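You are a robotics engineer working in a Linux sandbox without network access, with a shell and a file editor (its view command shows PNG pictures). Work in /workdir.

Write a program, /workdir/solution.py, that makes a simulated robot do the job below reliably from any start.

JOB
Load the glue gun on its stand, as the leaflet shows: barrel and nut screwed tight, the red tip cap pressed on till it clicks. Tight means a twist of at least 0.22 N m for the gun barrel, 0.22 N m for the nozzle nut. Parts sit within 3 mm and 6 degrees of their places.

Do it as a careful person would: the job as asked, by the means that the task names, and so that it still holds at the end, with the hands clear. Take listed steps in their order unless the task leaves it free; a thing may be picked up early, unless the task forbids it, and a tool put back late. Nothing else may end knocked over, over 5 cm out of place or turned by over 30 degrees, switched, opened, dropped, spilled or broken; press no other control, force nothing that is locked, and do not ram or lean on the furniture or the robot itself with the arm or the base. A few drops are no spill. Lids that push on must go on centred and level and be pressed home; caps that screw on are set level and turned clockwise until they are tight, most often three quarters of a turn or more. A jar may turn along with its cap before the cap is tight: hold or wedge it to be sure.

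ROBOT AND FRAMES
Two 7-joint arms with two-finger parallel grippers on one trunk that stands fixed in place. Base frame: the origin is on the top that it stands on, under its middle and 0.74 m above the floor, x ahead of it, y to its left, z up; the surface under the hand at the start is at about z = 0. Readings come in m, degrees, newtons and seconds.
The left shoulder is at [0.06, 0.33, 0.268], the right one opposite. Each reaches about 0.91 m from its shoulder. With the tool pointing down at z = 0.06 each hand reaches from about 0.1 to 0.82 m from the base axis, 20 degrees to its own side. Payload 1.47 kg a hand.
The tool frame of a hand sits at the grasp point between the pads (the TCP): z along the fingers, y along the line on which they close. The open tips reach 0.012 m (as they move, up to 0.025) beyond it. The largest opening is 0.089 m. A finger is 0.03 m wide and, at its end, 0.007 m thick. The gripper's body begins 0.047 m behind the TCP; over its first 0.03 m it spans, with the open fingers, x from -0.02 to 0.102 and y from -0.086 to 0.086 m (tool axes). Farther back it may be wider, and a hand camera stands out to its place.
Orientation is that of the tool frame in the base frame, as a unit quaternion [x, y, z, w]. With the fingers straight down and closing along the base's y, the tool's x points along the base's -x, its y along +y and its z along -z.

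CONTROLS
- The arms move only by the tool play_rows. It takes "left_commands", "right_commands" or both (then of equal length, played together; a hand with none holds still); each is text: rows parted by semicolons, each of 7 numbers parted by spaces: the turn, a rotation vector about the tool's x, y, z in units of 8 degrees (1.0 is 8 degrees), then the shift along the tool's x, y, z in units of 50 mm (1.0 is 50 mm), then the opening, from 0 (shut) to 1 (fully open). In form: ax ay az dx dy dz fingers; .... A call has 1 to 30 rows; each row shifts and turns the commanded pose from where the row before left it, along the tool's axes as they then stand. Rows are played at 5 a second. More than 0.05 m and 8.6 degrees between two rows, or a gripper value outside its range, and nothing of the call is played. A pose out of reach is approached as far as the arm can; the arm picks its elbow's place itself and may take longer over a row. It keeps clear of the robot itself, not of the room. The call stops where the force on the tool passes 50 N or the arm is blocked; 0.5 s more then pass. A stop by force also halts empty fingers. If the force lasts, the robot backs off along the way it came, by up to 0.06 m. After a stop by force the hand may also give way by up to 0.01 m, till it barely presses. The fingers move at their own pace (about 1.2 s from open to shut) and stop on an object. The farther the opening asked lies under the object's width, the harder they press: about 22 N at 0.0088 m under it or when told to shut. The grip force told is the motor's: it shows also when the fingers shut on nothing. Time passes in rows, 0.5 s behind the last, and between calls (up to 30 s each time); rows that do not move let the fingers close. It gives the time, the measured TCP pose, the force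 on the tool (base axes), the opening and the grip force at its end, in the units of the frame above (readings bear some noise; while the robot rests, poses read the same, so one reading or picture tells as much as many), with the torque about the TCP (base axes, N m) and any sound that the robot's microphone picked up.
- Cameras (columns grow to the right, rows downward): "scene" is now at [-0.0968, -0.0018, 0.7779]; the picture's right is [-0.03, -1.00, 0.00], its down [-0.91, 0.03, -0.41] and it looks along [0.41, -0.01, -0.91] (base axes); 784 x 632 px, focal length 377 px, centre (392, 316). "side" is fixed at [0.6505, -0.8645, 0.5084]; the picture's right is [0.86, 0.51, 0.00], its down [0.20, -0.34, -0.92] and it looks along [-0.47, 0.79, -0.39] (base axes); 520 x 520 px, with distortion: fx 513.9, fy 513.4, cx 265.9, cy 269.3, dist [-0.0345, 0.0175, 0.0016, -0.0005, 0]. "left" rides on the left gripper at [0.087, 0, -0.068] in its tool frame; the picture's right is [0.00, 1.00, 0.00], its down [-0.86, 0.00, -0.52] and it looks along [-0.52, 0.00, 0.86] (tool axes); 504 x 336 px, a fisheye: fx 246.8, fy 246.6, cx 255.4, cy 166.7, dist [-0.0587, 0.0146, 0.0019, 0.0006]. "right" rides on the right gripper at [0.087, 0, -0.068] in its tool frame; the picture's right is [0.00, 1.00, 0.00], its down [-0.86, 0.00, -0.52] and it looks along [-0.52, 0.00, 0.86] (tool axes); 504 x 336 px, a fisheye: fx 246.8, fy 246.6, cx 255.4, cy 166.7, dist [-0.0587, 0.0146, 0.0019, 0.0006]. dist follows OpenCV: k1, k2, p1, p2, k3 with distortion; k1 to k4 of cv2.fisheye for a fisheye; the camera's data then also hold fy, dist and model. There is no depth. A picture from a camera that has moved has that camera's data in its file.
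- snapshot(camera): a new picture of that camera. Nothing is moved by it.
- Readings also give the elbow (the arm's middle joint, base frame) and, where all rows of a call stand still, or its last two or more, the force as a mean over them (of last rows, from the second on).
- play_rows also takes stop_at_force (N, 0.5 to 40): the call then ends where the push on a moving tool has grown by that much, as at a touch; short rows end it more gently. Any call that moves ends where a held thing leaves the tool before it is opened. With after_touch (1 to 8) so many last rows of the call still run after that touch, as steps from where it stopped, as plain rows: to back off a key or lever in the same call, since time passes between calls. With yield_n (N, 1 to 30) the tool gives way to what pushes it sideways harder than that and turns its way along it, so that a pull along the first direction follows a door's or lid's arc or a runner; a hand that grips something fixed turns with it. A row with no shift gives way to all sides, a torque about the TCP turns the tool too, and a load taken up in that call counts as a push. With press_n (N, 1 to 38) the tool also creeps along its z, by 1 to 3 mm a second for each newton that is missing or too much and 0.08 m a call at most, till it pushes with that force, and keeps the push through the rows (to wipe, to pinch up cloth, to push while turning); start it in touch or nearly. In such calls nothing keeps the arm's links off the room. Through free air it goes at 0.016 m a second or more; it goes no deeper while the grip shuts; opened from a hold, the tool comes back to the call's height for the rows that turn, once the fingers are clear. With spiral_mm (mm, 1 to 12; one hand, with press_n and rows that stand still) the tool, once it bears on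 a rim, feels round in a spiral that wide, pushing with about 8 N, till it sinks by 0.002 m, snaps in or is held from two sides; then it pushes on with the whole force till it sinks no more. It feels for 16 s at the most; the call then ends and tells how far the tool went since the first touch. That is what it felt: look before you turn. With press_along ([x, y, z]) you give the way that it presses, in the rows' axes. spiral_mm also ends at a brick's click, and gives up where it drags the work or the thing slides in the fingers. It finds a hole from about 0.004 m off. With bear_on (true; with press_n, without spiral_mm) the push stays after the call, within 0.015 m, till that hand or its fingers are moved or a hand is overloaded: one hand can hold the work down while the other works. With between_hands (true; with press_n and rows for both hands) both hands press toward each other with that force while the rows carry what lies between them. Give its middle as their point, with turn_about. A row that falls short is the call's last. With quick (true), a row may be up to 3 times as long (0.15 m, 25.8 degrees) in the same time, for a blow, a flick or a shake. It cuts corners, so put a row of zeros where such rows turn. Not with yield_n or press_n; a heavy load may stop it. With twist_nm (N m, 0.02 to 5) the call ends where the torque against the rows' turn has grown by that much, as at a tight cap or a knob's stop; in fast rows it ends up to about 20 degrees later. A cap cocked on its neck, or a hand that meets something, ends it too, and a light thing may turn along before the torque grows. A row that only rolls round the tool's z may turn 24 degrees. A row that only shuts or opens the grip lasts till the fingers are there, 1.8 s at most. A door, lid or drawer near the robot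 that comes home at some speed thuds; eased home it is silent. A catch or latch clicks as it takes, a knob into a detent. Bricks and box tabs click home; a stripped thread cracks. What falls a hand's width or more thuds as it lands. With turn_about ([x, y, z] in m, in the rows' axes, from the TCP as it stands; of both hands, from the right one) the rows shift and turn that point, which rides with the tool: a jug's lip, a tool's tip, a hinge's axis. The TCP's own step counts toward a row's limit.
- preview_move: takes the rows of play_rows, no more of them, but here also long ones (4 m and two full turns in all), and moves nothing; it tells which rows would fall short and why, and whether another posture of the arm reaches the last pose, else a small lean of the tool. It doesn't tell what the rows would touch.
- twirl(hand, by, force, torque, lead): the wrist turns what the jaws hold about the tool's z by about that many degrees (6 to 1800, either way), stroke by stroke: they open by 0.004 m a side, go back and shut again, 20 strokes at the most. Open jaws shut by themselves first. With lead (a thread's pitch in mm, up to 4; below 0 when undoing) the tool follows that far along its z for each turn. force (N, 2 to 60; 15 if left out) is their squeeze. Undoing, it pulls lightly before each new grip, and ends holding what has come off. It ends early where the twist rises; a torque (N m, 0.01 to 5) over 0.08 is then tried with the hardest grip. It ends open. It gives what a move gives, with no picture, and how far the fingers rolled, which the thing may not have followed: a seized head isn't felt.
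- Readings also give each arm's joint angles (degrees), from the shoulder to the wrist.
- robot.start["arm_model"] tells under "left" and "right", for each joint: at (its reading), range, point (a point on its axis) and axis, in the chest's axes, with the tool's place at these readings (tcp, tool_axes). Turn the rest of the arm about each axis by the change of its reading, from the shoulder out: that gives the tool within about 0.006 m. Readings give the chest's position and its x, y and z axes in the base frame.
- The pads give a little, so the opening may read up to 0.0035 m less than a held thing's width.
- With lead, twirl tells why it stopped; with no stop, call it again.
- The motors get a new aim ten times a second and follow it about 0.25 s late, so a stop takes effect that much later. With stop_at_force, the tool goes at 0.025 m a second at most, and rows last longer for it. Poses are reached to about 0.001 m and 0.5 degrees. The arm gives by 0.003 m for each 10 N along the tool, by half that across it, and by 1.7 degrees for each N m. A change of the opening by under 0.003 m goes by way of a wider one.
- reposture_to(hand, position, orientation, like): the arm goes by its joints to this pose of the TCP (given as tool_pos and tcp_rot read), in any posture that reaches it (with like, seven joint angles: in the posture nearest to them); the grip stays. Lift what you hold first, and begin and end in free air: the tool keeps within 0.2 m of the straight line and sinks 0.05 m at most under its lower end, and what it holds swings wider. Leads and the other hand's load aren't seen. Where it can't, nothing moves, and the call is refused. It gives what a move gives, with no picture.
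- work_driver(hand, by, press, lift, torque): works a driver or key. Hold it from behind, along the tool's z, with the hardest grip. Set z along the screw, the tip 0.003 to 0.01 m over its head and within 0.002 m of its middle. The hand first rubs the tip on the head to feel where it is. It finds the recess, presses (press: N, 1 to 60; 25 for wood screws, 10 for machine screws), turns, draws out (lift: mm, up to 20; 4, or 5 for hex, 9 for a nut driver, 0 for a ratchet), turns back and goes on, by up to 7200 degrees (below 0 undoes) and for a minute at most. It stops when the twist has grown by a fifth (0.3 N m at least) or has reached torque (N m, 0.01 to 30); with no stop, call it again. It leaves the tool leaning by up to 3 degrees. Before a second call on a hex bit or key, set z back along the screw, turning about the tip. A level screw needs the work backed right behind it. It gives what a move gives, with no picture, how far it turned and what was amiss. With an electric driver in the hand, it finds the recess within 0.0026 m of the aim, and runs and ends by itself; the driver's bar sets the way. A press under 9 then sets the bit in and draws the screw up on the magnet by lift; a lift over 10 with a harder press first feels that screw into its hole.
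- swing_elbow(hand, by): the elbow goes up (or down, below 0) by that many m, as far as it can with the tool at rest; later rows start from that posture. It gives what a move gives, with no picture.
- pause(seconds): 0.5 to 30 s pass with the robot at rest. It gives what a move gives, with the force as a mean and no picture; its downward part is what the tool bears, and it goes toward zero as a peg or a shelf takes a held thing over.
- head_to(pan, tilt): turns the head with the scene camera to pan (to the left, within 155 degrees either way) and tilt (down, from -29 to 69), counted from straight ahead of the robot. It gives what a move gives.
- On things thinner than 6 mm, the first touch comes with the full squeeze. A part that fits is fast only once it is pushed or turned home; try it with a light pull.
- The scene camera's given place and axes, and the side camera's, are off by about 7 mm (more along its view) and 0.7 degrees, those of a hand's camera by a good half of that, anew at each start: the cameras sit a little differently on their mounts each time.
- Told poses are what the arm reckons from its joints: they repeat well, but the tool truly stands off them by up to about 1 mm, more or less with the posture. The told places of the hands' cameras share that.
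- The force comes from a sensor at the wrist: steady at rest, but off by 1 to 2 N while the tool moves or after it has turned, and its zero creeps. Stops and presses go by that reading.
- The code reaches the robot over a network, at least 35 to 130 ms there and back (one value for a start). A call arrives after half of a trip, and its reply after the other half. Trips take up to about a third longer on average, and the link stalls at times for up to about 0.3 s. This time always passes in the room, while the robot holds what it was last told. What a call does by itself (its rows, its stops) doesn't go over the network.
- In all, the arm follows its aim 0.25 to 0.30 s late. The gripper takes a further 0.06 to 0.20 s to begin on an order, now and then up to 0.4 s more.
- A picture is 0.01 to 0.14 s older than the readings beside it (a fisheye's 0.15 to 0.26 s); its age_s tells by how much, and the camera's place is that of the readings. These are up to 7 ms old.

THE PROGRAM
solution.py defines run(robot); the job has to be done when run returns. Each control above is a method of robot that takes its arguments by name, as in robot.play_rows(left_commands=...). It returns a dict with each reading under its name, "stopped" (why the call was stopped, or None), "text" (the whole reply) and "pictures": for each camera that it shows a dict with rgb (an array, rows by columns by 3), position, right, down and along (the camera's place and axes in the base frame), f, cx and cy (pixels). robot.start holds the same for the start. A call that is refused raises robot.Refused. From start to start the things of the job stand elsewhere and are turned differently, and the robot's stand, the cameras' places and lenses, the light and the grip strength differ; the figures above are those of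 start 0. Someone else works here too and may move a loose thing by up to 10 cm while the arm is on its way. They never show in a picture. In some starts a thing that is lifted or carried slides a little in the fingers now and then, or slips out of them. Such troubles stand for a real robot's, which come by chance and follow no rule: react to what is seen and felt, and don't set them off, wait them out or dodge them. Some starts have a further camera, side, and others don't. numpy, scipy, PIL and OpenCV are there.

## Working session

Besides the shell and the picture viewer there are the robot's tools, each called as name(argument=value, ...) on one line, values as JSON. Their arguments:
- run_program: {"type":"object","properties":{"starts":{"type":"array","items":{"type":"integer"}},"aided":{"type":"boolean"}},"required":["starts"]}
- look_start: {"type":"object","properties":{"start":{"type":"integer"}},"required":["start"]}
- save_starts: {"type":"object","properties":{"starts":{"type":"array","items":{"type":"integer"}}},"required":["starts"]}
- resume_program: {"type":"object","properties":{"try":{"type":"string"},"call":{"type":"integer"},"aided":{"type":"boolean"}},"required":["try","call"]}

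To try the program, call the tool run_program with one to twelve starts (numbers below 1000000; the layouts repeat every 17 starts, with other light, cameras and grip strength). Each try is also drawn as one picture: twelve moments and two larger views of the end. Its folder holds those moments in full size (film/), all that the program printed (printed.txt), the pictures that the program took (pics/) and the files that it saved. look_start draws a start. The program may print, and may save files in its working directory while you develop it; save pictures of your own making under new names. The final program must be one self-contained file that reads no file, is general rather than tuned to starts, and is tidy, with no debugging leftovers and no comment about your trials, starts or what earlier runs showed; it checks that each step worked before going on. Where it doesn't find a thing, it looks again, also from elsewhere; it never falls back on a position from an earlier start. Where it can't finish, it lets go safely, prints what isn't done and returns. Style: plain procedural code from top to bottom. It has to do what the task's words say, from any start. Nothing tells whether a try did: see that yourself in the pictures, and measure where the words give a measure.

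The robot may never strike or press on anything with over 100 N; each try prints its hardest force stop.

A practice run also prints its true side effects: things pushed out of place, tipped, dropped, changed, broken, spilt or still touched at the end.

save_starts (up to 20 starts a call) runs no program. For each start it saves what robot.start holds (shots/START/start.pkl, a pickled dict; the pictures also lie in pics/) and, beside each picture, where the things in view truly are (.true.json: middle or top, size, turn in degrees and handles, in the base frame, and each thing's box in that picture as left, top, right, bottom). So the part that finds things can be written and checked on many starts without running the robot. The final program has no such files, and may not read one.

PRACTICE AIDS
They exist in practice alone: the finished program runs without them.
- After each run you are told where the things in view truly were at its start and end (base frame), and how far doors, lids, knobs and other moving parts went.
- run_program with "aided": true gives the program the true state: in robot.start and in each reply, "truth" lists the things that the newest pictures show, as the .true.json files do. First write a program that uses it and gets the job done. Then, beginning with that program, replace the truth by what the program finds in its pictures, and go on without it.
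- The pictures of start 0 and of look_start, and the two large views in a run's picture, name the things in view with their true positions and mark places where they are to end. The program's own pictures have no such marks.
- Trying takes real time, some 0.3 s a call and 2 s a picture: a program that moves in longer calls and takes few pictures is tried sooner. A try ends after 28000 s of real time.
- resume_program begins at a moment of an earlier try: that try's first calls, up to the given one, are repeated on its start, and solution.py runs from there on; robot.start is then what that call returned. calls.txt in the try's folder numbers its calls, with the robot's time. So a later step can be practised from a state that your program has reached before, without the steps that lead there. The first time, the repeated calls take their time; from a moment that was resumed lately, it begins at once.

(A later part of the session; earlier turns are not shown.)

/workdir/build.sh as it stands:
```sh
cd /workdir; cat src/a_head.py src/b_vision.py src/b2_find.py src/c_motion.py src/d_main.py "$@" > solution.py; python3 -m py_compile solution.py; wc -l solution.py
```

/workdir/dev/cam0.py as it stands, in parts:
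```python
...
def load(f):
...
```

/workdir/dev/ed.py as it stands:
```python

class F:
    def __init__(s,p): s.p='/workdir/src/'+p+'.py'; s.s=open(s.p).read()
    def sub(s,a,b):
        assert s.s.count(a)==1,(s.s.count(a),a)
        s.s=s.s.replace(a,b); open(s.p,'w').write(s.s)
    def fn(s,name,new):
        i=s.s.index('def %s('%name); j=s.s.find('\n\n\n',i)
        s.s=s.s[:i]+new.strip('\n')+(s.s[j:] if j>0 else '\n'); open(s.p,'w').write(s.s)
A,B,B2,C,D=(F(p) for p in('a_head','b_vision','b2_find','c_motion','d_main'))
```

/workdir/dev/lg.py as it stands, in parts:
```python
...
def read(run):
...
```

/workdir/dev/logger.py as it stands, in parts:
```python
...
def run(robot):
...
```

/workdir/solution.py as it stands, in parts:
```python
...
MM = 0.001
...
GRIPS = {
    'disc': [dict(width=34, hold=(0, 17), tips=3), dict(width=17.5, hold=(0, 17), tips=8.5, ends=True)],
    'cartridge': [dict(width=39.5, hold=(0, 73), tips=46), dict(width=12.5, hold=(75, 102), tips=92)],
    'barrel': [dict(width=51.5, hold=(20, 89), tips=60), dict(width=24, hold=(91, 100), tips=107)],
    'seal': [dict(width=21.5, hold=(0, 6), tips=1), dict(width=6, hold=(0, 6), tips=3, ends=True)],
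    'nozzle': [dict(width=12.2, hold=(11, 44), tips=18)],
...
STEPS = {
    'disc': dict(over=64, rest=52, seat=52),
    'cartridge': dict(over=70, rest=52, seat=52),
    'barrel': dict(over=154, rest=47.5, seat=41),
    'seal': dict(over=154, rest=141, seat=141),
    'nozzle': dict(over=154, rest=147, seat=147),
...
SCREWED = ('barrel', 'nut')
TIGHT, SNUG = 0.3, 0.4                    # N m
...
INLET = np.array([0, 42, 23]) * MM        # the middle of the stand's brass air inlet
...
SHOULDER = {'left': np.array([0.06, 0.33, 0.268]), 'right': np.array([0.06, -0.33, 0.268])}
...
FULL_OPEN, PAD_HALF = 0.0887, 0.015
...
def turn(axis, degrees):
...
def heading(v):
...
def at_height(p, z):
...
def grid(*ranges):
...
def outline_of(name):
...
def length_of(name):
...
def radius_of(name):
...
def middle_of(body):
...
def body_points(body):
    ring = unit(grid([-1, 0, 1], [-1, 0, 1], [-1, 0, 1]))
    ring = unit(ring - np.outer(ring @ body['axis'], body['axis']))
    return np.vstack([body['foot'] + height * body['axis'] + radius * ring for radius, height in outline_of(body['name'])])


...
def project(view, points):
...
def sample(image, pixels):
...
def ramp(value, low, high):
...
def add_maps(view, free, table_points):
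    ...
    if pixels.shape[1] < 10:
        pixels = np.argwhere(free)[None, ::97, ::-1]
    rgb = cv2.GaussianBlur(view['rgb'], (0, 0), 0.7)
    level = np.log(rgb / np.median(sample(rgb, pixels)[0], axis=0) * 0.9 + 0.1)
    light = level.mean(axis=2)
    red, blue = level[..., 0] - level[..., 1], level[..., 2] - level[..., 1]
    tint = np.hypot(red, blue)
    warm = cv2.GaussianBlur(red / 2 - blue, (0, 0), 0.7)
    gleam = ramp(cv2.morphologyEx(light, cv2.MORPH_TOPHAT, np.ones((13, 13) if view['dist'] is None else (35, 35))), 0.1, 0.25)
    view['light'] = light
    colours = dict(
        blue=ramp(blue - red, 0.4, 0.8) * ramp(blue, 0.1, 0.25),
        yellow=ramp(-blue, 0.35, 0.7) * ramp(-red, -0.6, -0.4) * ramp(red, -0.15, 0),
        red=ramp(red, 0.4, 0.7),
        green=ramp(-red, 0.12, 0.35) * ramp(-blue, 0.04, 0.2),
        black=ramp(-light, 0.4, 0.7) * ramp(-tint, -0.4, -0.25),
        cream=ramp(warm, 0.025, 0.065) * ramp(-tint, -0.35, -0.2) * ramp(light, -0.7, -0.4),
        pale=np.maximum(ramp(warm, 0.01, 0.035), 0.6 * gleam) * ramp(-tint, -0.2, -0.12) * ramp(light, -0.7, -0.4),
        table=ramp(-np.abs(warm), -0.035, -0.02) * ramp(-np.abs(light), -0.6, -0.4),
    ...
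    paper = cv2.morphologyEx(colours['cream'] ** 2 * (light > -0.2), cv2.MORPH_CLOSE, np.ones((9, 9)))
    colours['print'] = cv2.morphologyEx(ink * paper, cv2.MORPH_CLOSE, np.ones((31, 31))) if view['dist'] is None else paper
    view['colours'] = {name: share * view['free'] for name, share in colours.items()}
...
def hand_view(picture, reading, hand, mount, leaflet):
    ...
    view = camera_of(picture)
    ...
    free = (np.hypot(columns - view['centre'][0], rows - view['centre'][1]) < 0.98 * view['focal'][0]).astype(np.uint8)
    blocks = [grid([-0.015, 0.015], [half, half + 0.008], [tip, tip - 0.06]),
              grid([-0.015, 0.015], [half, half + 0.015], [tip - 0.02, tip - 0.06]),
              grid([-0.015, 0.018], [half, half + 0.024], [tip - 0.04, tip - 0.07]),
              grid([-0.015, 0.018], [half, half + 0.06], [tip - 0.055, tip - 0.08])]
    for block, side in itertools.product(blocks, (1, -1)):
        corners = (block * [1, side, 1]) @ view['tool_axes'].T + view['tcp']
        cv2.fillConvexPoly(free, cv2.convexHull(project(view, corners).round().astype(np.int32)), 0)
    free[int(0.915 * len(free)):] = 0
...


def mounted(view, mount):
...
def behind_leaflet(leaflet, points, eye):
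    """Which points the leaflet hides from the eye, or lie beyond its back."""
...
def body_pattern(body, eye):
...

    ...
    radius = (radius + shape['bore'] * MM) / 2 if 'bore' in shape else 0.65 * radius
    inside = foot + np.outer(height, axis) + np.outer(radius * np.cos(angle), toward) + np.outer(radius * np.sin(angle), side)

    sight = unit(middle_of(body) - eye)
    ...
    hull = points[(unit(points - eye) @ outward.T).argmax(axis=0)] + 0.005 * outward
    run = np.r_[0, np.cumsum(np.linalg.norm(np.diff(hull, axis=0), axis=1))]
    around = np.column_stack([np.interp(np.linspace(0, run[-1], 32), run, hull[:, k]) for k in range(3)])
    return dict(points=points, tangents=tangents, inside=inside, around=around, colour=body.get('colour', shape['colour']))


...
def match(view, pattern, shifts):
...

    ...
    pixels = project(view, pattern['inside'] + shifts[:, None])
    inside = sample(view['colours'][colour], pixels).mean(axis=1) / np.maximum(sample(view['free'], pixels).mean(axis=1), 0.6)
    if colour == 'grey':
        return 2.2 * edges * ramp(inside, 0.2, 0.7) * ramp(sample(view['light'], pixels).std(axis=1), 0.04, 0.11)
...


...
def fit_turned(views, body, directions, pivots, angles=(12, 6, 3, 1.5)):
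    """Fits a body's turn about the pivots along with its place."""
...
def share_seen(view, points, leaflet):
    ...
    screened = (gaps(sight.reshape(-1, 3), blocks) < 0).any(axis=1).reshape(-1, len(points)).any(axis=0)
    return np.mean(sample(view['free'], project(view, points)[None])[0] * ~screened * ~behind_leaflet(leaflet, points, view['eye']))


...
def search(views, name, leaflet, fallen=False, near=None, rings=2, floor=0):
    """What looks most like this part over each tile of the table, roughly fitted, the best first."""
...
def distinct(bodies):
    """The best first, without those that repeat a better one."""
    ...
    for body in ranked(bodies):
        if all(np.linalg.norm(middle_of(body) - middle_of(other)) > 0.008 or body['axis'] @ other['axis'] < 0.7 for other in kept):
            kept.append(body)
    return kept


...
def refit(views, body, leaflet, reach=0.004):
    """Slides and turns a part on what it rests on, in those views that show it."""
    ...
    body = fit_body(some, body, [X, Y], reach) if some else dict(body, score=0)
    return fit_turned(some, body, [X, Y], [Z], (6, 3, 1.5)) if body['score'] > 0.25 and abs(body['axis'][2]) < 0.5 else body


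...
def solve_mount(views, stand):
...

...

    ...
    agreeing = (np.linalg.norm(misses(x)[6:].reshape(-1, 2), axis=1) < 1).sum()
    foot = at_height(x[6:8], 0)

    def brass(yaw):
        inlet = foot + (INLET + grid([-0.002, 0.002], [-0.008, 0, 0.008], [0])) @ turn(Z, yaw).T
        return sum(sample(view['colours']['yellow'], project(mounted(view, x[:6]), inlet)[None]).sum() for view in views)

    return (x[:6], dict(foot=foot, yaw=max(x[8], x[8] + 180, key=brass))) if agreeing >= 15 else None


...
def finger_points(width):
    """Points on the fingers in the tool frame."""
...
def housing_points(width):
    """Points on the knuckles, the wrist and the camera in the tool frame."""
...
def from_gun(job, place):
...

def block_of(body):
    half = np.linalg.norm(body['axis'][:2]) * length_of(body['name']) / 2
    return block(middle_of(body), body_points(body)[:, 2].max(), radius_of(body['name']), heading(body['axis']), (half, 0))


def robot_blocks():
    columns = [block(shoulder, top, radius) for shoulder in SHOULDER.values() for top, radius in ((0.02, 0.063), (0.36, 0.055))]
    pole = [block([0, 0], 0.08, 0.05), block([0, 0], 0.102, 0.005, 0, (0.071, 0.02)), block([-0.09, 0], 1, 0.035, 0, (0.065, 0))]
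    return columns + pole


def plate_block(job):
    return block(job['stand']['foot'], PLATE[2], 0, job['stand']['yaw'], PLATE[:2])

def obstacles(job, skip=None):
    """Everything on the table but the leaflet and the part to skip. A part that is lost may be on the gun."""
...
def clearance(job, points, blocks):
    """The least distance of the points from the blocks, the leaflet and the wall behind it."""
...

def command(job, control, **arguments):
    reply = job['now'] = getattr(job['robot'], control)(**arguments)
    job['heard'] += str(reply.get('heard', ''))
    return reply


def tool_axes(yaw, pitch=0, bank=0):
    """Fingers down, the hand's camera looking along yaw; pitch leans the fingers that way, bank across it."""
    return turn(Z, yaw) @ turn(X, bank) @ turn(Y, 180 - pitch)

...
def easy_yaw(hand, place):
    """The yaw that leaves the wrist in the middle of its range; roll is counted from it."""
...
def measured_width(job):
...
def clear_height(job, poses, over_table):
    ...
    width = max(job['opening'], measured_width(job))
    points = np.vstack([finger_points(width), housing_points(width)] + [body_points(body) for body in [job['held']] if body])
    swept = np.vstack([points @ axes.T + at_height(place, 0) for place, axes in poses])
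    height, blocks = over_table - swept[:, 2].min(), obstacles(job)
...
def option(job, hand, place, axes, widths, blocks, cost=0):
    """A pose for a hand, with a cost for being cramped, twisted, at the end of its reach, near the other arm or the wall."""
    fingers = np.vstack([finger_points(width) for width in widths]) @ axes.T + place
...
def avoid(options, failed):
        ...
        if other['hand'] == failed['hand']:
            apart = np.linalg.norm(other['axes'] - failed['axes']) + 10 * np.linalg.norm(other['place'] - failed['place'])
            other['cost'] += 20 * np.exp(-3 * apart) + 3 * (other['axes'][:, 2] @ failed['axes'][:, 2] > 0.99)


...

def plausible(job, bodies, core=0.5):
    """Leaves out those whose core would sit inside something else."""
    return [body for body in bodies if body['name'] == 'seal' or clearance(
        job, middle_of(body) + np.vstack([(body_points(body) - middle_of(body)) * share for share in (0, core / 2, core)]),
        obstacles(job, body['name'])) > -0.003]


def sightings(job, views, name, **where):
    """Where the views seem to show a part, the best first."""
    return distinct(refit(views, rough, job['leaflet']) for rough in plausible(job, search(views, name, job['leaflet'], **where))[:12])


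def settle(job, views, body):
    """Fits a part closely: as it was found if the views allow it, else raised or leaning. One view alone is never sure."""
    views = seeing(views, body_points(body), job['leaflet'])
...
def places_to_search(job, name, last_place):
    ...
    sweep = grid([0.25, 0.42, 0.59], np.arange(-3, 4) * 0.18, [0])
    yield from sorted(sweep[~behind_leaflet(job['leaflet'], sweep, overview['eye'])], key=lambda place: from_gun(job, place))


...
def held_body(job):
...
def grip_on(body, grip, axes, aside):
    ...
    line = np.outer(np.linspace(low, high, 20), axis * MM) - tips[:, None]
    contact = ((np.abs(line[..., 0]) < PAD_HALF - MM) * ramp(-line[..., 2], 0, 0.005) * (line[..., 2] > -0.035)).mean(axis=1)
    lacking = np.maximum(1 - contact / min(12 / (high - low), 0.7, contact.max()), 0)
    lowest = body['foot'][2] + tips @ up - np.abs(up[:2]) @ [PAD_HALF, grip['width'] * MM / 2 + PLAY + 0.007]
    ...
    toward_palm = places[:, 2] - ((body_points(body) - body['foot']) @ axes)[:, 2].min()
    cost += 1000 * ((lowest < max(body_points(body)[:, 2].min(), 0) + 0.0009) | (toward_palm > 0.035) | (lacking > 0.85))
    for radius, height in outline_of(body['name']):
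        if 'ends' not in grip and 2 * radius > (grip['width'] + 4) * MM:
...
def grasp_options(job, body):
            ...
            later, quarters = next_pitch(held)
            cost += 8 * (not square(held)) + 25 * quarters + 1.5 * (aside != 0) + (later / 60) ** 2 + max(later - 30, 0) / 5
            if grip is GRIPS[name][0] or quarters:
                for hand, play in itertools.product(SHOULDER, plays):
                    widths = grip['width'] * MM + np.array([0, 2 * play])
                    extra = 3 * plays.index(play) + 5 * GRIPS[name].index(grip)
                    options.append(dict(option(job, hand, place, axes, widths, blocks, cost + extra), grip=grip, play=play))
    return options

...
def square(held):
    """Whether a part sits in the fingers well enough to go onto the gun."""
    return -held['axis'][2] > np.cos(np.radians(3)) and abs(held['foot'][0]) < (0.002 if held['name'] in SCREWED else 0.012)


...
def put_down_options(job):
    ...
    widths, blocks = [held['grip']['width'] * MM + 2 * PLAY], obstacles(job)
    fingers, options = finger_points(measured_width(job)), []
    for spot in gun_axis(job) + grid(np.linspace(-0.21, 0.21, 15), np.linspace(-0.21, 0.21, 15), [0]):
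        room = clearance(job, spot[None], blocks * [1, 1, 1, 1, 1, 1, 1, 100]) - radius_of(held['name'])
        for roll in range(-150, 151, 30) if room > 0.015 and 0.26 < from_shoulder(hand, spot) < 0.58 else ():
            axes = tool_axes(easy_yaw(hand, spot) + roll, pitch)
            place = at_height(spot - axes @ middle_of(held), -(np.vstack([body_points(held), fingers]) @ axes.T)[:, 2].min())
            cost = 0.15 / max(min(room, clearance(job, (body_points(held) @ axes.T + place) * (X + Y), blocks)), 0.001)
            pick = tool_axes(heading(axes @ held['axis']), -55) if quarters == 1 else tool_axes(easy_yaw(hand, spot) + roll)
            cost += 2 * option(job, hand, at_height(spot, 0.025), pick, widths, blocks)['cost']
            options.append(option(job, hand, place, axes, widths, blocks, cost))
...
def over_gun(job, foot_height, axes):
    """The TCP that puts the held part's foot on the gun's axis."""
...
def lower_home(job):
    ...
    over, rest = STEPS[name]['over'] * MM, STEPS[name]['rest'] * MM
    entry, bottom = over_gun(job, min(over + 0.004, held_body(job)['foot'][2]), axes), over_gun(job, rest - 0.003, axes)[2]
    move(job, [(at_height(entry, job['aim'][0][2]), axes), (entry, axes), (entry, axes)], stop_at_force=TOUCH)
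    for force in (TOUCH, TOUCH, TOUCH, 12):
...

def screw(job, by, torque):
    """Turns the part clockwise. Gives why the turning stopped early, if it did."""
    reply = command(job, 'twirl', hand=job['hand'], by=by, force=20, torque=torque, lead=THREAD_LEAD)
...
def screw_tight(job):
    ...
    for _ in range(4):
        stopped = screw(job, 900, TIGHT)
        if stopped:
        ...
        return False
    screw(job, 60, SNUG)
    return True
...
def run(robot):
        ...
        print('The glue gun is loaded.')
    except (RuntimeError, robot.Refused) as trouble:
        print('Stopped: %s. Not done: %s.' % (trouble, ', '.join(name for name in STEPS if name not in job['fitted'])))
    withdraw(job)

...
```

```bash
cd /workdir && cat > /tmp/e.py <<'E'
exec(open('/workdir/dev/ed.py').read())
A.sub("""    return np.vstack([body['foot'] + height * body['axis'] + radius * ring for radius, height in outline_of(body['name'])])
""","""    rims = [height * body['axis'] + radius * ring for radius, height in outline_of(body['name'])]
    return body['foot'] + np.vstack(rims)
""")
B2.sub("""    foot = at_height(x[6:8], 0)

    def brass(yaw):
        inlet = foot + (INLET + grid([-0.002, 0.002], [-0.008, 0, 0.008], [0])) @ turn(Z, yaw).T
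        return sum(sample(view['colours']['yellow'], project(mounted(view, x[:6]), inlet)[None]).sum() for view in views)

    return (x[:6], dict(foot=foot, yaw=max(x[8], x[8] + 180, key=brass))) if agreeing >= 15 else None
""","""    mount, foot = x[:6], at_height(x[6:8], 0)

    def brass(yaw):
        inlet = foot + (INLET + grid([-0.002, 0.002], [-0.008, 0, 0.008], [0])) @ turn(Z, yaw).T
        return np.sum([sample(view['colours']['yellow'], project(mounted(view, mount), inlet)[None]) for view in views])

    return (mount, dict(foot=foot, yaw=max(x[8], x[8] + 180, key=brass))) if agreeing >= 15 else None
""")
B.sub("""    gleam = ramp(cv2.morphologyEx(light, cv2.MORPH_TOPHAT, np.ones((13, 13) if view['dist'] is None else (35, 35))), 0.1, 0.25)
""","""    from_head = view['dist'] is None
    gleam = ramp(cv2.morphologyEx(light, cv2.MORPH_TOPHAT, np.ones((13, 13) if from_head else (35, 35))), 0.1, 0.25)
""")
B.sub("np.ones((31, 31))) if view['dist'] is None else paper","np.ones((31, 31))) if from_head else paper")
B.sub("""    inside = foot + np.outer(height, axis) + np.outer(radius * np.cos(angle), toward) + np.outer(radius * np.sin(angle), side)
""","""    inside = foot + np.column_stack([height, radius * np.cos(angle), radius * np.sin(angle)]) @ [axis, toward, side]
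""")
B.sub("""    return dict(points=points, tangents=tangents, inside=inside, around=around, colour=body.get('colour', shape['colour']))
""","""    colour = body.get('colour', shape['colour'])
    return dict(points=points, tangents=tangents, inside=inside, around=around, colour=colour)
""")
B.sub("""    inside = sample(view['colours'][colour], pixels).mean(axis=1) / np.maximum(sample(view['free'], pixels).mean(axis=1), 0.6)
""","""    in_sight = np.maximum(sample(view['free'], pixels).mean(axis=1), 0.6)
    inside = sample(view['colours'][colour], pixels).mean(axis=1) / in_sight
""")
B.sub("""    return np.mean(sample(view['free'], project(view, points)[None])[0] * ~screened * ~behind_leaflet(leaflet, points, view['eye']))
""","""    hidden = screened | behind_leaflet(leaflet, points, view['eye'])
    return np.mean(sample(view['free'], project(view, points)[None])[0] * ~hidden)
""")
B.sub("""        if all(np.linalg.norm(middle_of(body) - middle_of(other)) > 0.008 or body['axis'] @ other['axis'] < 0.7 for other in kept):
""","""        alike = [other for other in kept if body['axis'] @ other['axis'] >= 0.7]
        if all(np.linalg.norm(middle_of(body) - middle_of(other)) > 0.008 for other in alike):
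""")
B.sub("""    return fit_turned(some, body, [X, Y], [Z], (6, 3, 1.5)) if body['score'] > 0.25 and abs(body['axis'][2]) < 0.5 else body
""","""    lying = abs(body['axis'][2]) < 0.5
    return fit_turned(some, body, [X, Y], [Z], (6, 3, 1.5)) if lying and body['score'] > 0.25 else body
""")
B.sub("""    blocks = [grid([-0.015, 0.015], [half, half + 0.008], [tip, tip - 0.06]),
              grid([-0.015, 0.015], [half, half + 0.015], [tip - 0.02, tip - 0.06]),
              grid([-0.015, 0.018], [half, half + 0.024], [tip - 0.04, tip - 0.07]),
              grid([-0.015, 0.018], [half, half + 0.06], [tip - 0.055, tip - 0.08])]
    for block, side in itertools.product(blocks, (1, -1)):
        corners = (block * [1, side, 1]) @ view['tool_axes'].T + view['tcp']
""","""    finger = [grid([-0.015, 0.015], [half, half + 0.008], [tip, tip - 0.06]),
              grid([-0.015, 0.015], [half, half + 0.015], [tip - 0.02, tip - 0.06]),
              grid([-0.015, 0.018], [half, half + 0.024], [tip - 0.04, tip - 0.07]),
              grid([-0.015, 0.018], [half, half + 0.06], [tip - 0.055, tip - 0.08])]
    for box, side in itertools.product(finger, (1, -1)):
        corners = (box * [1, side, 1]) @ view['tool_axes'].T + view['tcp']
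""")
C.fn('block_of','''
def block_of(body):
    half = np.linalg.norm(body['axis'][:2]) * length_of(body['name']) / 2
    top = body_points(body)[:, 2].max()
    return block(middle_of(body), top, radius_of(body['name']), heading(body['axis']), (half, 0))
''')
C.fn('robot_blocks','''
def robot_blocks():
    """The flanges and columns of the arms, and the foot, bracket and pole that carry the head."""
    flanges = [block(shoulder, 0.02, 0.063) for shoulder in SHOULDER.values()]
    columns = [block(shoulder, 0.36, 0.055) for shoulder in SHOULDER.values()]
    return flanges + columns + [block([0, 0], 0.08, 0.05), block([0, 0], 0.102, 0.005, 0, (0.071, 0.02)),
                                block([-0.09, 0], 1, 0.035, 0, (0.065, 0))]
''')
C.sub("""    points = np.vstack([finger_points(width), housing_points(width)] + [body_points(body) for body in [job['held']] if body])
""","""    load = [body_points(job['held'])] if job['held'] else []
    points = np.vstack([finger_points(width), housing_points(width), *load])
""")
C.sub('''"""A pose for a hand, with a cost for being cramped, twisted, at the end of its reach, near the other arm or the wall."""''',
 '''"""A pose for a hand, with a cost for being cramped, twisted, stretched, or near the other arm or the wall."""''')
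C.sub("""            apart = np.linalg.norm(other['axes'] - failed['axes']) + 10 * np.linalg.norm(other['place'] - failed['place'])
            other['cost'] += 20 * np.exp(-3 * apart) + 3 * (other['axes'][:, 2] @ failed['axes'][:, 2] > 0.99)
""","""            turned, shifted = (np.linalg.norm(other[key] - failed[key]) for key in ('axes', 'place'))
            same_lean = other['axes'][:, 2] @ failed['axes'][:, 2] > 0.99
            other['cost'] += 20 * np.exp(-3 * turned - 30 * shifted) + 3 * same_lean
""")
C.fn('command','''
def command(job, control, **arguments):
    """Calls one of the robot's controls and keeps its readings and sounds."""
    reply = job['now'] = getattr(job['robot'], control)(**arguments)
    job['heard'] += str(reply.get('heard', ''))
    if 'left the tool' in str(reply.get('stopped')):
        print('The %s slipped out of the fingers.' % job['step'])
    return reply
''')
D.fn('plausible','''
def plausible(job, bodies, core=0.5):
    """Leaves out those whose core would sit inside something else. The seal goes round its peg."""
    kept = []
    for body in bodies:
        spokes = body_points(body) - middle_of(body)
        points = middle_of(body) + np.vstack([spokes * share for share in (0, core / 2, core)])
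        if body['name'] == 'seal' or clearance(job, points, obstacles(job, body['name'])) > -0.003:
            kept.append(body)
    return kept
''')
D.sub("""    return distinct(refit(views, rough, job['leaflet']) for rough in plausible(job, search(views, name, job['leaflet'], **where))[:12])
""","""    guesses = plausible(job, search(views, name, job['leaflet'], **where))
    return distinct(refit(views, guess, job['leaflet']) for guess in guesses[:12])
""")
D.sub('''"""Fits a part closely: as it was found if the views allow it, else raised or leaning. One view alone is never sure."""''',
'''"""Fits a part closely: as found if the views allow it, else raised or leaning. One view alone is never sure."""''')
D.sub("""    yield from sorted(sweep[~behind_leaflet(job['leaflet'], sweep, overview['eye'])], key=lambda place: from_gun(job, place))
""","""    sweep = sweep[~behind_leaflet(job['leaflet'], sweep, overview['eye'])]
    yield from sorted(sweep, key=lambda place: from_gun(job, place))
""")
D.sub("""    contact = ((np.abs(line[..., 0]) < PAD_HALF - MM) * ramp(-line[..., 2], 0, 0.005) * (line[..., 2] > -0.035)).mean(axis=1)
""","""    on_pad = (np.abs(line[..., 0]) < PAD_HALF - MM) & (line[..., 2] > -0.035)
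    contact = (on_pad * ramp(-line[..., 2], 0, 0.005)).mean(axis=1)
""")
D.sub("""    cost += 1000 * ((lowest < max(body_points(body)[:, 2].min(), 0) + 0.0009) | (toward_palm > 0.035) | (lacking > 0.85))
""","""    floor = max(body_points(body)[:, 2].min(), 0)
    cost += 1000 * ((lowest < floor + 0.0009) | (toward_palm > 0.035) | (lacking > 0.85))
""")
D.sub("""            cost += 8 * (not square(held)) + 25 * quarters + 1.5 * (aside != 0) + (later / 60) ** 2 + max(later - 30, 0) / 5
""","""            cost += 8 * (not square(held)) + 25 * quarters + 1.5 * (aside != 0)
            cost += (later / 60) ** 2 + max(later - 30, 0) / 5
""")
D.sub("""                    extra = 3 * plays.index(play) + 5 * GRIPS[name].index(grip)
                    options.append(dict(option(job, hand, place, axes, widths, blocks, cost + extra), grip=grip, play=play))
""","""                    total = cost + 3 * plays.index(play) + 5 * GRIPS[name].index(grip)
                    options.append(dict(option(job, hand, place, axes, widths, blocks, total), grip=grip, play=play))
""")
D.sub("""    return -held['axis'][2] > np.cos(np.radians(3)) and abs(held['foot'][0]) < (0.002 if held['name'] in SCREWED else 0.012)
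""","""    centred = abs(held['foot'][0]) < (0.002 if held['name'] in SCREWED else 0.012)
    return centred and -held['axis'][2] > np.cos(np.radians(3))
""")
D.sub("""    fingers, options = finger_points(measured_width(job)), []
""","""    carried, options = np.vstack([body_points(held), finger_points(measured_width(job))]), []
""")
D.sub("""            axes = tool_axes(easy_yaw(hand, spot) + roll, pitch)
            place = at_height(spot - axes @ middle_of(held), -(np.vstack([body_points(held), fingers]) @ axes.T)[:, 2].min())
""","""            yaw = easy_yaw(hand, spot) + roll
            axes = tool_axes(yaw, pitch)
            place = at_height(spot - axes @ middle_of(held), -(carried @ axes.T)[:, 2].min())
""")
D.sub("else tool_axes(easy_yaw(hand, spot) + roll)\n","else tool_axes(yaw)\n")
D.sub("""    entry, bottom = over_gun(job, min(over + 0.004, held_body(job)['foot'][2]), axes), over_gun(job, rest - 0.003, axes)[2]
""","""    entry = over_gun(job, min(over + 0.004, held_body(job)['foot'][2]), axes)
    bottom = over_gun(job, rest - 0.003, axes)[2]
""")
E
python3 /tmp/e.py && sh build.sh && awk 'length>120{print FNR": "$0}' solution.py; python3 - <<'E'
import ast,re,builtins
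s=open('/workdir/solution.py').read(); t=ast.parse(s)
top=[n.name for n in t.body if isinstance(n,ast.FunctionDef)]
for n in t.body:
    if isinstance(n,ast.Assign):
        for x in ast.walk(n):
            if isinstance(x,ast.Name) and isinstance(x.ctx,ast.Store): top.append(x.id)
loads={x.id for x in ast.walk(t) if isinstance(x,ast.Name) and isinstance(x.ctx,ast.Load)}
print('unused top',[n for n in top if n not in loads])
for f in t.body:
    if isinstance(f,ast.FunctionDef):
        st={x.id for x in ast.walk(f) if isinstance(x,ast.Name) and isinstance(x.ctx,ast.Store)}|{a.arg for x in ast.walk(f) if isinstance(x,ast.arguments) for a in x.args+([x.kwarg] if x.kwarg else [])}|{x.name for x in ast.walk(f) if isinstance(x,ast.FunctionDef) and x is not f}
        ld={x.id for x in ast.walk(f) if isinstance(x,ast.Name) and isinstance(x.ctx,ast.Load)}
        if st-ld-{'_'}: print('unused',f.name,st-ld)
        if st&set(top): print('shadow',f.name,st&set(top))
        und=ld-st-set(top)-set(dir(builtins))-{'np','cv2','itertools','Rotation','least_squares'}
        if und: print('undefined',f.name,und)
print(len(s.split('\n')))
E
```

```text
1497 solution.py
unused top []
undefined grid {'ranges'}
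shadow body_pattern {'run'}
unused leaflet_pattern {'eye'}
unused socket_score {'eye'}
shadow sight_screws {'screw'}
shadow solve_mount {'screw'}
undefined run {'trouble'}
1498
```

```bash
cd /workdir && cat > /tmp/e.py <<'E'
exec(open('/workdir/dev/ed.py').read())
B.sub("""    run = np.r_[0, np.cumsum(np.linalg.norm(np.diff(hull, axis=0), axis=1))]
    around = np.column_stack([np.interp(np.linspace(0, run[-1], 32), run, hull[:, k]) for k in range(3)])
""","""    way = np.r_[0, np.cumsum(np.linalg.norm(np.diff(hull, axis=0), axis=1))]
    around = np.column_stack([np.interp(np.linspace(0, way[-1], 32), way, hull[:, k]) for k in range(3)])
""")
D.sub("def screw(job, by, torque):","def turn_clockwise(job, by, torque):")
D.sub('"""Turns the part clockwise. Gives why','"""Turns the part down its thread. Gives why')
D.sub("stopped = screw(job, 900, TIGHT)","stopped = turn_clockwise(job, 900, TIGHT)")
D.sub("    screw(job, 60, SNUG)","    turn_clockwise(job, 60, SNUG)")
D.sub("""    except (RuntimeError, robot.Refused) as trouble:
        print('Stopped: %s. Not done: %s.' % (trouble, ', '.join(name for name in STEPS if name not in job['fitted'])))
""","""    except Exception as trouble:
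        print('Stopped: %s. Not done: %s.' % (trouble, ', '.join(name for name in STEPS if name not in job['fitted'])))
""")
E
python3 /tmp/e.py && sh build.sh dev/logger.py && python3 -c "import ast;ast.parse(open('/workdir/solution.py').read())"; grep -n "screw(" dev/*.py | head
```

```text
1545 solution.py
```

run_program(starts=[170,171,172,173,174,175,176,177,178,179,180,181], aided=true)

```text
start 170: the program ran to its end; ended at 788 s after 298 calls; force stops 0; side effects: none; picture: runs/027_start170/film.png
truly, at the start (base frame, m): pusher disc middle [0.275, -0.24, 0.009], turned 161.0 degrees; short glue cartridge middle [0.201, 0.069, 0.051], turned 149.0 degrees; neck seal middle [0.472, -0.192, 0.021], turned -57.0 degrees; bead nozzle middle [0.431, -0.132, 0.034], turned 26.0 degrees; gun barrel middle [0.127, -0.159, 0.05], turned 91.0 degrees; nozzle nut middle [0.369, -0.034, 0.015], turned 4.0 degrees; tip cap middle [0.353, -0.279, 0.01], turned -79.0 degrees; leaflet middle [0.543, 0.029, 0.133], turned -51.0 degrees
truly, at the end (base frame, m): pusher disc middle [0.281, -0.114, 0.061], turned 169.0 degrees; short glue cartridge middle [0.281, -0.114, 0.103], turned 123.0 degrees; neck seal middle [0.281, -0.114, 0.144], turned -1.0 degrees; bead nozzle middle [0.281, -0.114, 0.181], turned -79.0 degrees; gun barrel middle [0.281, -0.115, 0.091], turned 33.0 degrees; nozzle nut middle [0.281, -0.115, 0.147], turned 104.0 degrees; tip cap middle [0.281, -0.114, 0.213], turned -15.0 degrees
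The seal slipped out of the fingers.
The glue gun is loaded.

start 171: the program ran to its end; ended at 617 s after 220 calls; force stops 0; side effects: none; picture: runs/027_start171/film.png
truly, at the start (base frame, m): pusher disc middle [0.343, -0.232, 0.009], turned 28.0 degrees; short glue cartridge middle [0.133, 0.114, 0.051], turned 17.0 degrees; neck seal middle [0.46, -0.18, 0.027], turned -45.0 degrees; bead nozzle middle [0.326, -0.335, 0.034], turned 174.0 degrees; gun barrel middle [0.461, -0.084, 0.05], turned -145.0 degrees; nozzle nut middle [0.355, -0.036, 0.015], turned 24.0 degrees; tip cap middle [0.286, -0.4, 0.01], turned 151.0 degrees; leaflet middle [0.541, 0.062, 0.133], turned -47.0 degrees
truly, at the end (base frame, m): pusher disc middle [0.282, -0.115, 0.061], turned 34.0 degrees; short glue cartridge middle [0.282, -0.115, 0.103], turned 11.0 degrees; neck seal middle [0.281, -0.115, 0.144], turned -54.0 degrees; bead nozzle middle [0.281, -0.115, 0.181], turned 5.0 degrees; gun barrel middle [0.281, -0.115, 0.091], turned -91.0 degrees; nozzle nut middle [0.281, -0.115, 0.147], turned 172.0 degrees; tip cap middle [0.281, -0.115, 0.213], turned -145.0 degrees
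The glue gun is loaded.

start 172: the program ran to its end; ended at 668 s after 220 calls; force stops 0; side effects: none; picture: runs/027_start172/film.png
truly, at the start (base frame, m): pusher disc middle [0.391, -0.08, 0.009], turned -102.0 degrees; short glue cartridge middle [0.144, -0.212, 0.051], turned 131.0 degrees; neck seal middle [0.482, -0.208, 0.015], turned -46.0 degrees; bead nozzle middle [0.349, -0.031, 0.034], turned 64.0 degrees; gun barrel middle [0.19, 0.036, 0.05], turned 3.0 degrees; nozzle nut middle [0.535, -0.325, 0.015], turned 168.0 degrees; tip cap middle [0.369, -0.185, 0.01], turned 144.0 degrees; leaflet middle [0.503, 0.086, 0.133], turned -43.0 degrees
truly, at the end (base frame, m): pusher disc middle [0.282, -0.115, 0.061], turned -49.0 degrees; short glue cartridge middle [0.281, -0.114, 0.103], turned 31.0 degrees; neck seal middle [0.282, -0.114, 0.144], turned 101.0 degrees; bead nozzle middle [0.281, -0.114, 0.181], turned 21.0 degrees; gun barrel middle [0.281, -0.115, 0.091], turned 159.0 degrees; nozzle nut middle [0.281, -0.115, 0.147], turned 41.0 degrees; tip cap middle [0.281, -0.114, 0.213], turned -131.0 degrees
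The glue gun is loaded.

start 173: the program ran to its end; ended at 623 s after 212 calls; force stops 0; side effects: none; picture: runs/027_start173/film.png
truly, at the start (base frame, m): pusher disc middle [0.347, 0.028, 0.009], turned -73.0 degrees; short glue cartridge middle [0.248, 0.112, 0.051], turned 39.0 degrees; neck seal middle [0.46, -0.18, 0.027], turned -45.0 degrees; bead nozzle middle [0.504, -0.343, 0.034], turned 9.0 degrees; gun barrel middle [0.151, -0.018, 0.05], turned 175.0 degrees; nozzle nut middle [0.386, -0.264, 0.015], turned -151.0 degrees; tip cap middle [0.567, -0.136, 0.01], turned 45.0 degrees; leaflet middle [0.5, 0.104, 0.133], turned -45.0 degrees
truly, at the end (base frame, m): pusher disc middle [0.282, -0.114, 0.061], turned -128.0 degrees; short glue cartridge middle [0.282, -0.114, 0.103], turned -17.0 degrees; neck seal middle [0.282, -0.115, 0.144], turned 91.0 degrees; bead nozzle middle [0.282, -0.114, 0.181], turned -1.0 degrees; gun barrel middle [0.281, -0.115, 0.091], turned -146.0 degrees; nozzle nut middle [0.281, -0.115, 0.147], turned 2.0 degrees; tip cap middle [0.282, -0.114, 0.213], turned 44.0 degrees
The glue gun is loaded.

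start 174: the program ran to its end; ended at 654 s after 217 calls; force stops 0; side effects: none; picture: runs/027_start174/film.png
truly, at the start (base frame, m): pusher disc middle [0.169, -0.059, 0.009], turned -147.0 degrees; short glue cartridge middle [0.3, 0.029, 0.051], turned -105.0 degrees; neck seal middle [0.46, -0.18, 0.027], turned -45.0 degrees; bead nozzle middle [0.53, -0.168, 0.034], turned -32.0 degrees; gun barrel middle [0.155, 0.067, 0.05], turned -141.0 degrees; nozzle nut middle [0.403, -0.385, 0.015], turned -114.0 degrees; tip cap middle [0.405, -0.202, 0.01], turned -147.0 degrees; leaflet middle [0.52, 0.04, 0.133], turned -46.0 degrees
truly, at the end (base frame, m): pusher disc middle [0.282, -0.115, 0.061], turned -103.0 degrees; short glue cartridge middle [0.282, -0.115, 0.103], turned -151.0 degrees; neck seal middle [0.282, -0.116, 0.144], turned 12.0 degrees; bead nozzle middle [0.282, -0.115, 0.181], turned -90.0 degrees; gun barrel middle [0.281, -0.115, 0.091], turned 5.0 degrees; nozzle nut middle [0.281, -0.115, 0.147], turned 65.0 degrees; tip cap middle [0.282, -0.115, 0.213], turned -143.0 degrees
The glue gun is loaded.

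start 175: the program ran to its end; ended at 645 s after 227 calls; force stops 0; side effects: none; picture: runs/027_start175/film.png
truly, at the start (base frame, m): pusher disc middle [0.115, -0.077, 0.009], turned -72.0 degrees; short glue cartridge middle [0.215, -0.038, 0.051], turned -23.0 degrees; neck seal middle [0.398, -0.252, 0.027], turned -90.0 degrees; bead nozzle middle [0.471, -0.244, 0.034], turned 50.0 degrees; gun barrel middle [0.384, 0.207, 0.05], turned -63.0 degrees; nozzle nut middle [0.452, -0.009, 0.015], turned 13.0 degrees; tip cap middle [0.264, -0.401, 0.01], turned 144.0 degrees; leaflet middle [0.613, -0.089, 0.133], turned -93.0 degrees
truly, at the end (base frame, m): pusher disc middle [0.318, -0.08, 0.061], turned -123.0 degrees; short glue cartridge middle [0.318, -0.08, 0.103], turned 2.0 degrees; neck seal middle [0.318, -0.08, 0.144], turned -65.0 degrees; bead nozzle middle [0.318, -0.08, 0.181], turned 114.0 degrees; gun barrel middle [0.318, -0.08, 0.091], turned -79.0 degrees; nozzle nut middle [0.318, -0.08, 0.147], turned 138.0 degrees; tip cap middle [0.318, -0.08, 0.213], turned -151.0 degrees
The glue gun is loaded.

start 176: the program ran to its end; ended at 687 s after 226 calls; force stops 0; side effects: none; picture: runs/027_start176/film.png
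truly, at the start (base frame, m): pusher disc middle [0.261, -0.171, 0.009], turned 66.0 degrees; short glue cartridge middle [0.46, -0.026, 0.051], turned 65.0 degrees; neck seal middle [0.398, -0.252, 0.027], turned -90.0 degrees; bead nozzle middle [0.35, -0.191, 0.034], turned -61.0 degrees; gun barrel middle [0.368, 0.228, 0.05], turned -16.0 degrees; nozzle nut middle [0.211, -0.252, 0.015], turned -146.0 degrees; tip cap middle [0.451, -0.127, 0.01], turned 160.0 degrees; leaflet middle [0.621, -0.055, 0.133], turned -89.0 degrees
truly, at the end (base frame, m): pusher disc middle [0.318, -0.08, 0.061], turned 60.0 degrees; short glue cartridge middle [0.318, -0.08, 0.103], turned 52.0 degrees; neck seal middle [0.318, -0.08, 0.144], turned -110.0 degrees; bead nozzle middle [0.318, -0.08, 0.181], turned -96.0 degrees; gun barrel middle [0.318, -0.08, 0.091], turned -29.0 degrees; nozzle nut middle [0.318, -0.08, 0.147], turned 61.0 degrees; tip cap middle [0.318, -0.08, 0.213], turned 105.0 degrees
The glue gun is loaded.

start 177: the program ran to its end; ended at 823 s after 311 calls; force stops 0; side effects: none; picture: runs/027_start177/film.png
truly, at the start (base frame, m): pusher disc middle [0.135, 0.22, 0.009], turned 15.0 degrees; short glue cartridge middle [0.324, -0.245, 0.051], turned 155.0 degrees; neck seal middle [0.46, -0.18, 0.027], turned -45.0 degrees; bead nozzle middle [0.399, -0.134, 0.034], turned 66.0 degrees; gun barrel middle [0.186, 0.044, 0.05], turned 137.0 degrees; nozzle nut middle [0.386, -0.213, 0.015], turned -131.0 degrees; tip cap middle [0.212, -0.029, 0.01], turned 45.0 degrees; leaflet middle [0.521, 0.071, 0.133], turned -41.0 degrees
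truly, at the end (base frame, m): pusher disc middle [0.281, -0.115, 0.061], turned -7.0 degrees; short glue cartridge middle [0.281, -0.114, 0.103], turned 174.0 degrees; neck seal middle [0.282, -0.114, 0.144], turned 82.0 degrees; bead nozzle middle [0.282, -0.114, 0.181], turned 79.0 degrees; gun barrel middle [0.281, -0.115, 0.091], turned 113.0 degrees; nozzle nut middle [0.281, -0.115, 0.147], turned 18.0 degrees; tip cap middle [0.282, -0.114, 0.213], turned -40.0 degrees
The disc slipped out of the fingers.
The glue gun is loaded.

start 178: the program ran to its end; ended at 692 s after 233 calls; force stops 0; side effects: none; picture: runs/027_start178/film.png
truly, at the start (base frame, m): pusher disc middle [0.378, 0.266, 0.009], turned 149.0 degrees; short glue cartridge middle [0.521, 0.369, 0.051], turned 13.0 degrees; neck seal middle [0.212, -0.056, 0.015], turned -128.0 degrees; bead nozzle middle [0.301, 0.256, 0.034], turned 31.0 degrees; gun barrel middle [0.509, 0.193, 0.05], turned -22.0 degrees; nozzle nut middle [0.374, 0.054, 0.015], turned -5.0 degrees; tip cap middle [0.392, 0.216, 0.01], turned -121.0 degrees; leaflet middle [0.603, 0.022, 0.133], turned -132.0 degrees
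truly, at the end (base frame, m): pusher disc middle [0.31, 0.143, 0.061], turned 53.0 degrees; short glue cartridge middle [0.31, 0.143, 0.103], turned -84.0 degrees; neck seal middle [0.31, 0.142, 0.144], turned -129.0 degrees; bead nozzle middle [0.31, 0.143, 0.181], turned 152.0 degrees; gun barrel middle [0.31, 0.143, 0.091], turned -71.0 degrees; nozzle nut middle [0.31, 0.143, 0.147], turned 147.0 degrees; tip cap middle [0.31, 0.143, 0.213], turned 162.0 degrees
The cartridge slipped out of the fingers.
The glue gun is loaded.

start 179: the program ran to its end; ended at 570 s after 195 calls; force stops 0; side effects: none; picture: runs/027_start179/film.png
truly, at the start (base frame, m): pusher disc middle [0.419, -0.078, 0.009], turned -8.0 degrees; short glue cartridge middle [0.198, 0.029, 0.051], turned 78.0 degrees; neck seal middle [0.499, -0.219, 0.015], turned -66.0 degrees; bead nozzle middle [0.491, -0.283, 0.034], turned -80.0 degrees; gun barrel middle [0.327, -0.009, 0.05], turned 6.0 degrees; nozzle nut middle [0.41, -0.234, 0.015], turned -96.0 degrees; tip cap middle [0.217, -0.045, 0.01], turned 180.0 degrees; leaflet middle [0.502, 0.102, 0.133], turned -47.0 degrees
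truly, at the end (base frame, m): pusher disc middle [0.282, -0.114, 0.061], turned 66.0 degrees; short glue cartridge middle [0.281, -0.115, 0.103], turned 7.0 degrees; neck seal middle [0.281, -0.114, 0.144], turned 9.0 degrees; bead nozzle middle [0.281, -0.114, 0.181], turned 99.0 degrees; gun barrel middle [0.281, -0.115, 0.091], turned -10.0 degrees; nozzle nut middle [0.281, -0.115, 0.147], turned 44.0 degrees; tip cap middle [0.281, -0.114, 0.213], turned 85.0 degrees
The glue gun is loaded.

start 180: the program ran to its end; ended at 779 s after 285 calls; force stops 0; side effects: none; picture: runs/027_start180/film.png
truly, at the start (base frame, m): pusher disc middle [0.134, -0.03, 0.009], turned -20.0 degrees; short glue cartridge middle [0.219, 0.049, 0.051], turned -73.0 degrees; neck seal middle [0.46, -0.18, 0.027], turned -45.0 degrees; bead nozzle middle [0.24, -0.248, 0.034], turned -43.0 degrees; gun barrel middle [0.358, 0.01, 0.05], turned 91.0 degrees; nozzle nut middle [0.599, -0.29, 0.015], turned -115.0 degrees; tip cap middle [0.389, -0.139, 0.01], turned -16.0 degrees; leaflet middle [0.51, 0.092, 0.133], turned -42.0 degrees
truly, at the end (base frame, m): pusher disc middle [0.281, -0.114, 0.061], turned -89.0 degrees; short glue cartridge middle [0.281, -0.115, 0.103], turned -135.0 degrees; neck seal middle [0.281, -0.115, 0.144], turned 99.0 degrees; bead nozzle middle [0.282, -0.115, 0.181], turned -74.0 degrees; gun barrel middle [0.281, -0.115, 0.091], turned 37.0 degrees; nozzle nut middle [0.281, -0.115, 0.147], turned 85.0 degrees; tip cap middle [0.282, -0.115, 0.213], turned 58.0 degrees
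The disc slipped out of the fingers.
The disc slipped out of the fingers.
The glue gun is loaded.

start 181: the program ran to its end; ended at 668 s after 235 calls; force stops 0; side effects: none; picture: runs/027_start181/film.png
truly, at the start (base frame, m): pusher disc middle [0.408, -0.109, 0.009], turned -109.0 degrees; short glue cartridge middle [0.345, 0.044, 0.051], turned 19.0 degrees; neck seal middle [0.482, -0.211, 0.015], turned -48.0 degrees; bead nozzle middle [0.523, -0.117, 0.034], turned -135.0 degrees; gun barrel middle [0.218, 0.045, 0.05], turned -89.0 degrees; nozzle nut middle [0.119, -0.011, 0.015], turned -174.0 degrees; tip cap middle [0.353, -0.27, 0.01], turned -149.0 degrees; leaflet middle [0.5, 0.104, 0.133], turned -45.0 degrees
truly, at the end (base frame, m): pusher disc middle [0.282, -0.115, 0.061], turned -105.0 degrees; short glue cartridge middle [0.281, -0.115, 0.103], turned 72.0 degrees; neck seal middle [0.281, -0.114, 0.144], turned 12.0 degrees; bead nozzle middle [0.281, -0.114, 0.181], turned 145.0 degrees; gun barrel middle [0.281, -0.115, 0.091], turned -115.0 degrees; nozzle nut middle [0.281, -0.115, 0.147], turned -71.0 degrees; tip cap middle [0.281, -0.114, 0.213], turned -85.0 degrees
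The glue gun is loaded.
```

```bash
cd /workdir && python3 dev/events.py 27; python3 dev/wall.py 27; echo; python3 - <<'E'
import pickle,glob,re
for run in sorted(glob.glob('/workdir/runs/027_*')):
    f=open(run+'/log.pkl','rb'); out=[]
    while True:
        try: n,k,r=pickle.load(f)
        except EOFError: break
        if n=='twirl': out.append('%s:%s:%s'%(k['torque'],r.get('fingers rolled'),re.sub(r'the twist at the wrist ','',str(r['stopped']))[:60] if k['torque']>.3 else str(r['stopped'])[23:40]))
        if r.get('heard'): out.append('H:'+str(r['heard']))
    print(run[-3:],' | '.join(out))
E
```

```text
027_start170 disc: i T spiral | cartridge: T spiral | barrel: T put i T | seal: T put i T SLIP@189 i i T spiral | nozzle: T h=-0.001511 
027_start171 disc: miss@46 i i T | seal: T spiral 
027_start172 disc: T spiral h=-0.00178 | cartridge: T put i T h=-0.00162 | nozzle: T spiral | cap: T spiral 
027_start173 disc: i i T spiral | seal: T spiral | cap: T spiral 
027_start174 disc: i i T spiral | seal: T spiral 
027_start175 disc: i T h=-0.001689 | nozzle: T spiral | cap: T put i T 
027_start176 disc: i T spiral | seal: T h=-0.0016 | nozzle: T spiral | nut: T put i T spiral 
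027_start177 disc: i i T put i OOR@92 T SLIP@107 i i T put i T spiral spiral | seal: T spiral | cap: T spiral 
027_start178 disc: i T spiral | cartridge: T SLIP@83 i i T 
027_start179 disc: T spiral | barrel: T spiral | seal: T spiral | nozzle: T spiral 
027_start180 disc: T SLIP@51 i i T thud@84 SLIP@85 put i T spiral spiral spiral spiral | seal: T spiral | nozzle: T put i T | cap: T spiral 
027_start181 disc: i i T spiral | nut: T put i T | cap: T spiral 
start170 (104, 22, 'l')  | start171 (128, 21, 'l')  | start172 (113, 0, 'l')  | start173 (127, 22, 'l')  | start174 (28, 44, 'l')  | start175 (405, 194, 'r')  | start176 (379, 170, 'r')  | start177 (40, 43, 'l')  | start178 (105, 0, 'r')  | start179 (126, 22, 'l')  | start180 (68, 0, 'l')  | start181 (122, 21, 'l')  | 
170 0.3:900.0: | 0.3:154.0:rose to the torqu | 0.4:11.0:rose to the torque asked for | 0.3:900.0: | 0.3:329.0:rose to the torqu | 0.4:1.0:rose to the torque asked for | H:snap
171 0.3:900.0: | 0.3:154.0:rose to the torqu | 0.4:1.0:rose to the torque asked for | 0.3:900.0: | 0.3:346.0:rose to the torqu | 0.4:1.0:rose to the torque asked for | H:snap
172 0.3:900.0: | 0.3:329.0:rose to the torqu | 0.4:1.0:rose to the torque asked for | 0.3:900.0: | 0.3:383.0:rose to the torqu | 0.4:1.0:rose to the torque asked for | H:snap
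173 0.3:900.0: | 0.3:154.0:rose to the torqu | 0.4:0.0:rose to the torque asked for | 0.3:900.0: | 0.3:393.0:rose to the torqu | 0.4:0.0:rose to the torque asked for | H:snap
174 0.3:900.0: | 0.3:382.0:rose to the torqu | 0.4:0.0:rose to the torque asked for | 0.3:900.0: | 0.3:302.0:rose to the torqu | 0.4:40.0:rose to the torque asked for | H:snap
175 0.3:900.0: | 0.3:156.0:rose to the torqu | 0.4:1.0:rose to the torque asked for | 0.3:900.0: | 0.3:384.0:rose to the torqu | 0.4:1.0:rose to the torque asked for | H:snap
176 0.3:900.0: | 0.3:153.0:rose to the torqu | 0.4:0.0:rose to the torque asked for | 0.3:900.0: | 0.3:405.0:rose to the torqu | 0.4:0.0:rose to the torque asked for | H:snap
177 0.3:900.0: | 0.3:155.0:rose to the torqu | 0.4:1.0:rose to the torque asked for | 0.3:900.0: | 0.3:336.0:rose to the torqu | 0.4:1.0:rose to the torque asked for | H:snap
178 0.3:900.0: | 0.3:154.0:rose to the torqu | 0.4:1.0:rose to the torque asked for | 0.3:900.0: | 0.3:339.0:rose to the torqu | 0.4:0.0:rose to the torque asked for | H:snap
179 0.3:900.0: | 0.3:154.0:rose to the torqu | 0.4:1.0:rose to the torque asked for | 0.3:900.0: | 0.3:329.0:rose to the torqu | 0.4:1.0:rose to the torque asked for | H:snap
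180 H:thud | 0.3:900.0: | 0.3:154.0:rose to the torqu | 0.4:1.0:rose to the torque asked for | 0.3:900.0: | 0.3:303.0:rose to the torqu | 0.4:15.0:rose to the torque asked for | H:snap
181 0.3:900.0: | 0.3:154.0:rose to the torqu | 0.4:1.0:rose to the torque asked for | 0.3:900.0: | 0.3:382.0:rose to the torqu | 0.4:30.0:rose to the torque asked for | H:snap
```

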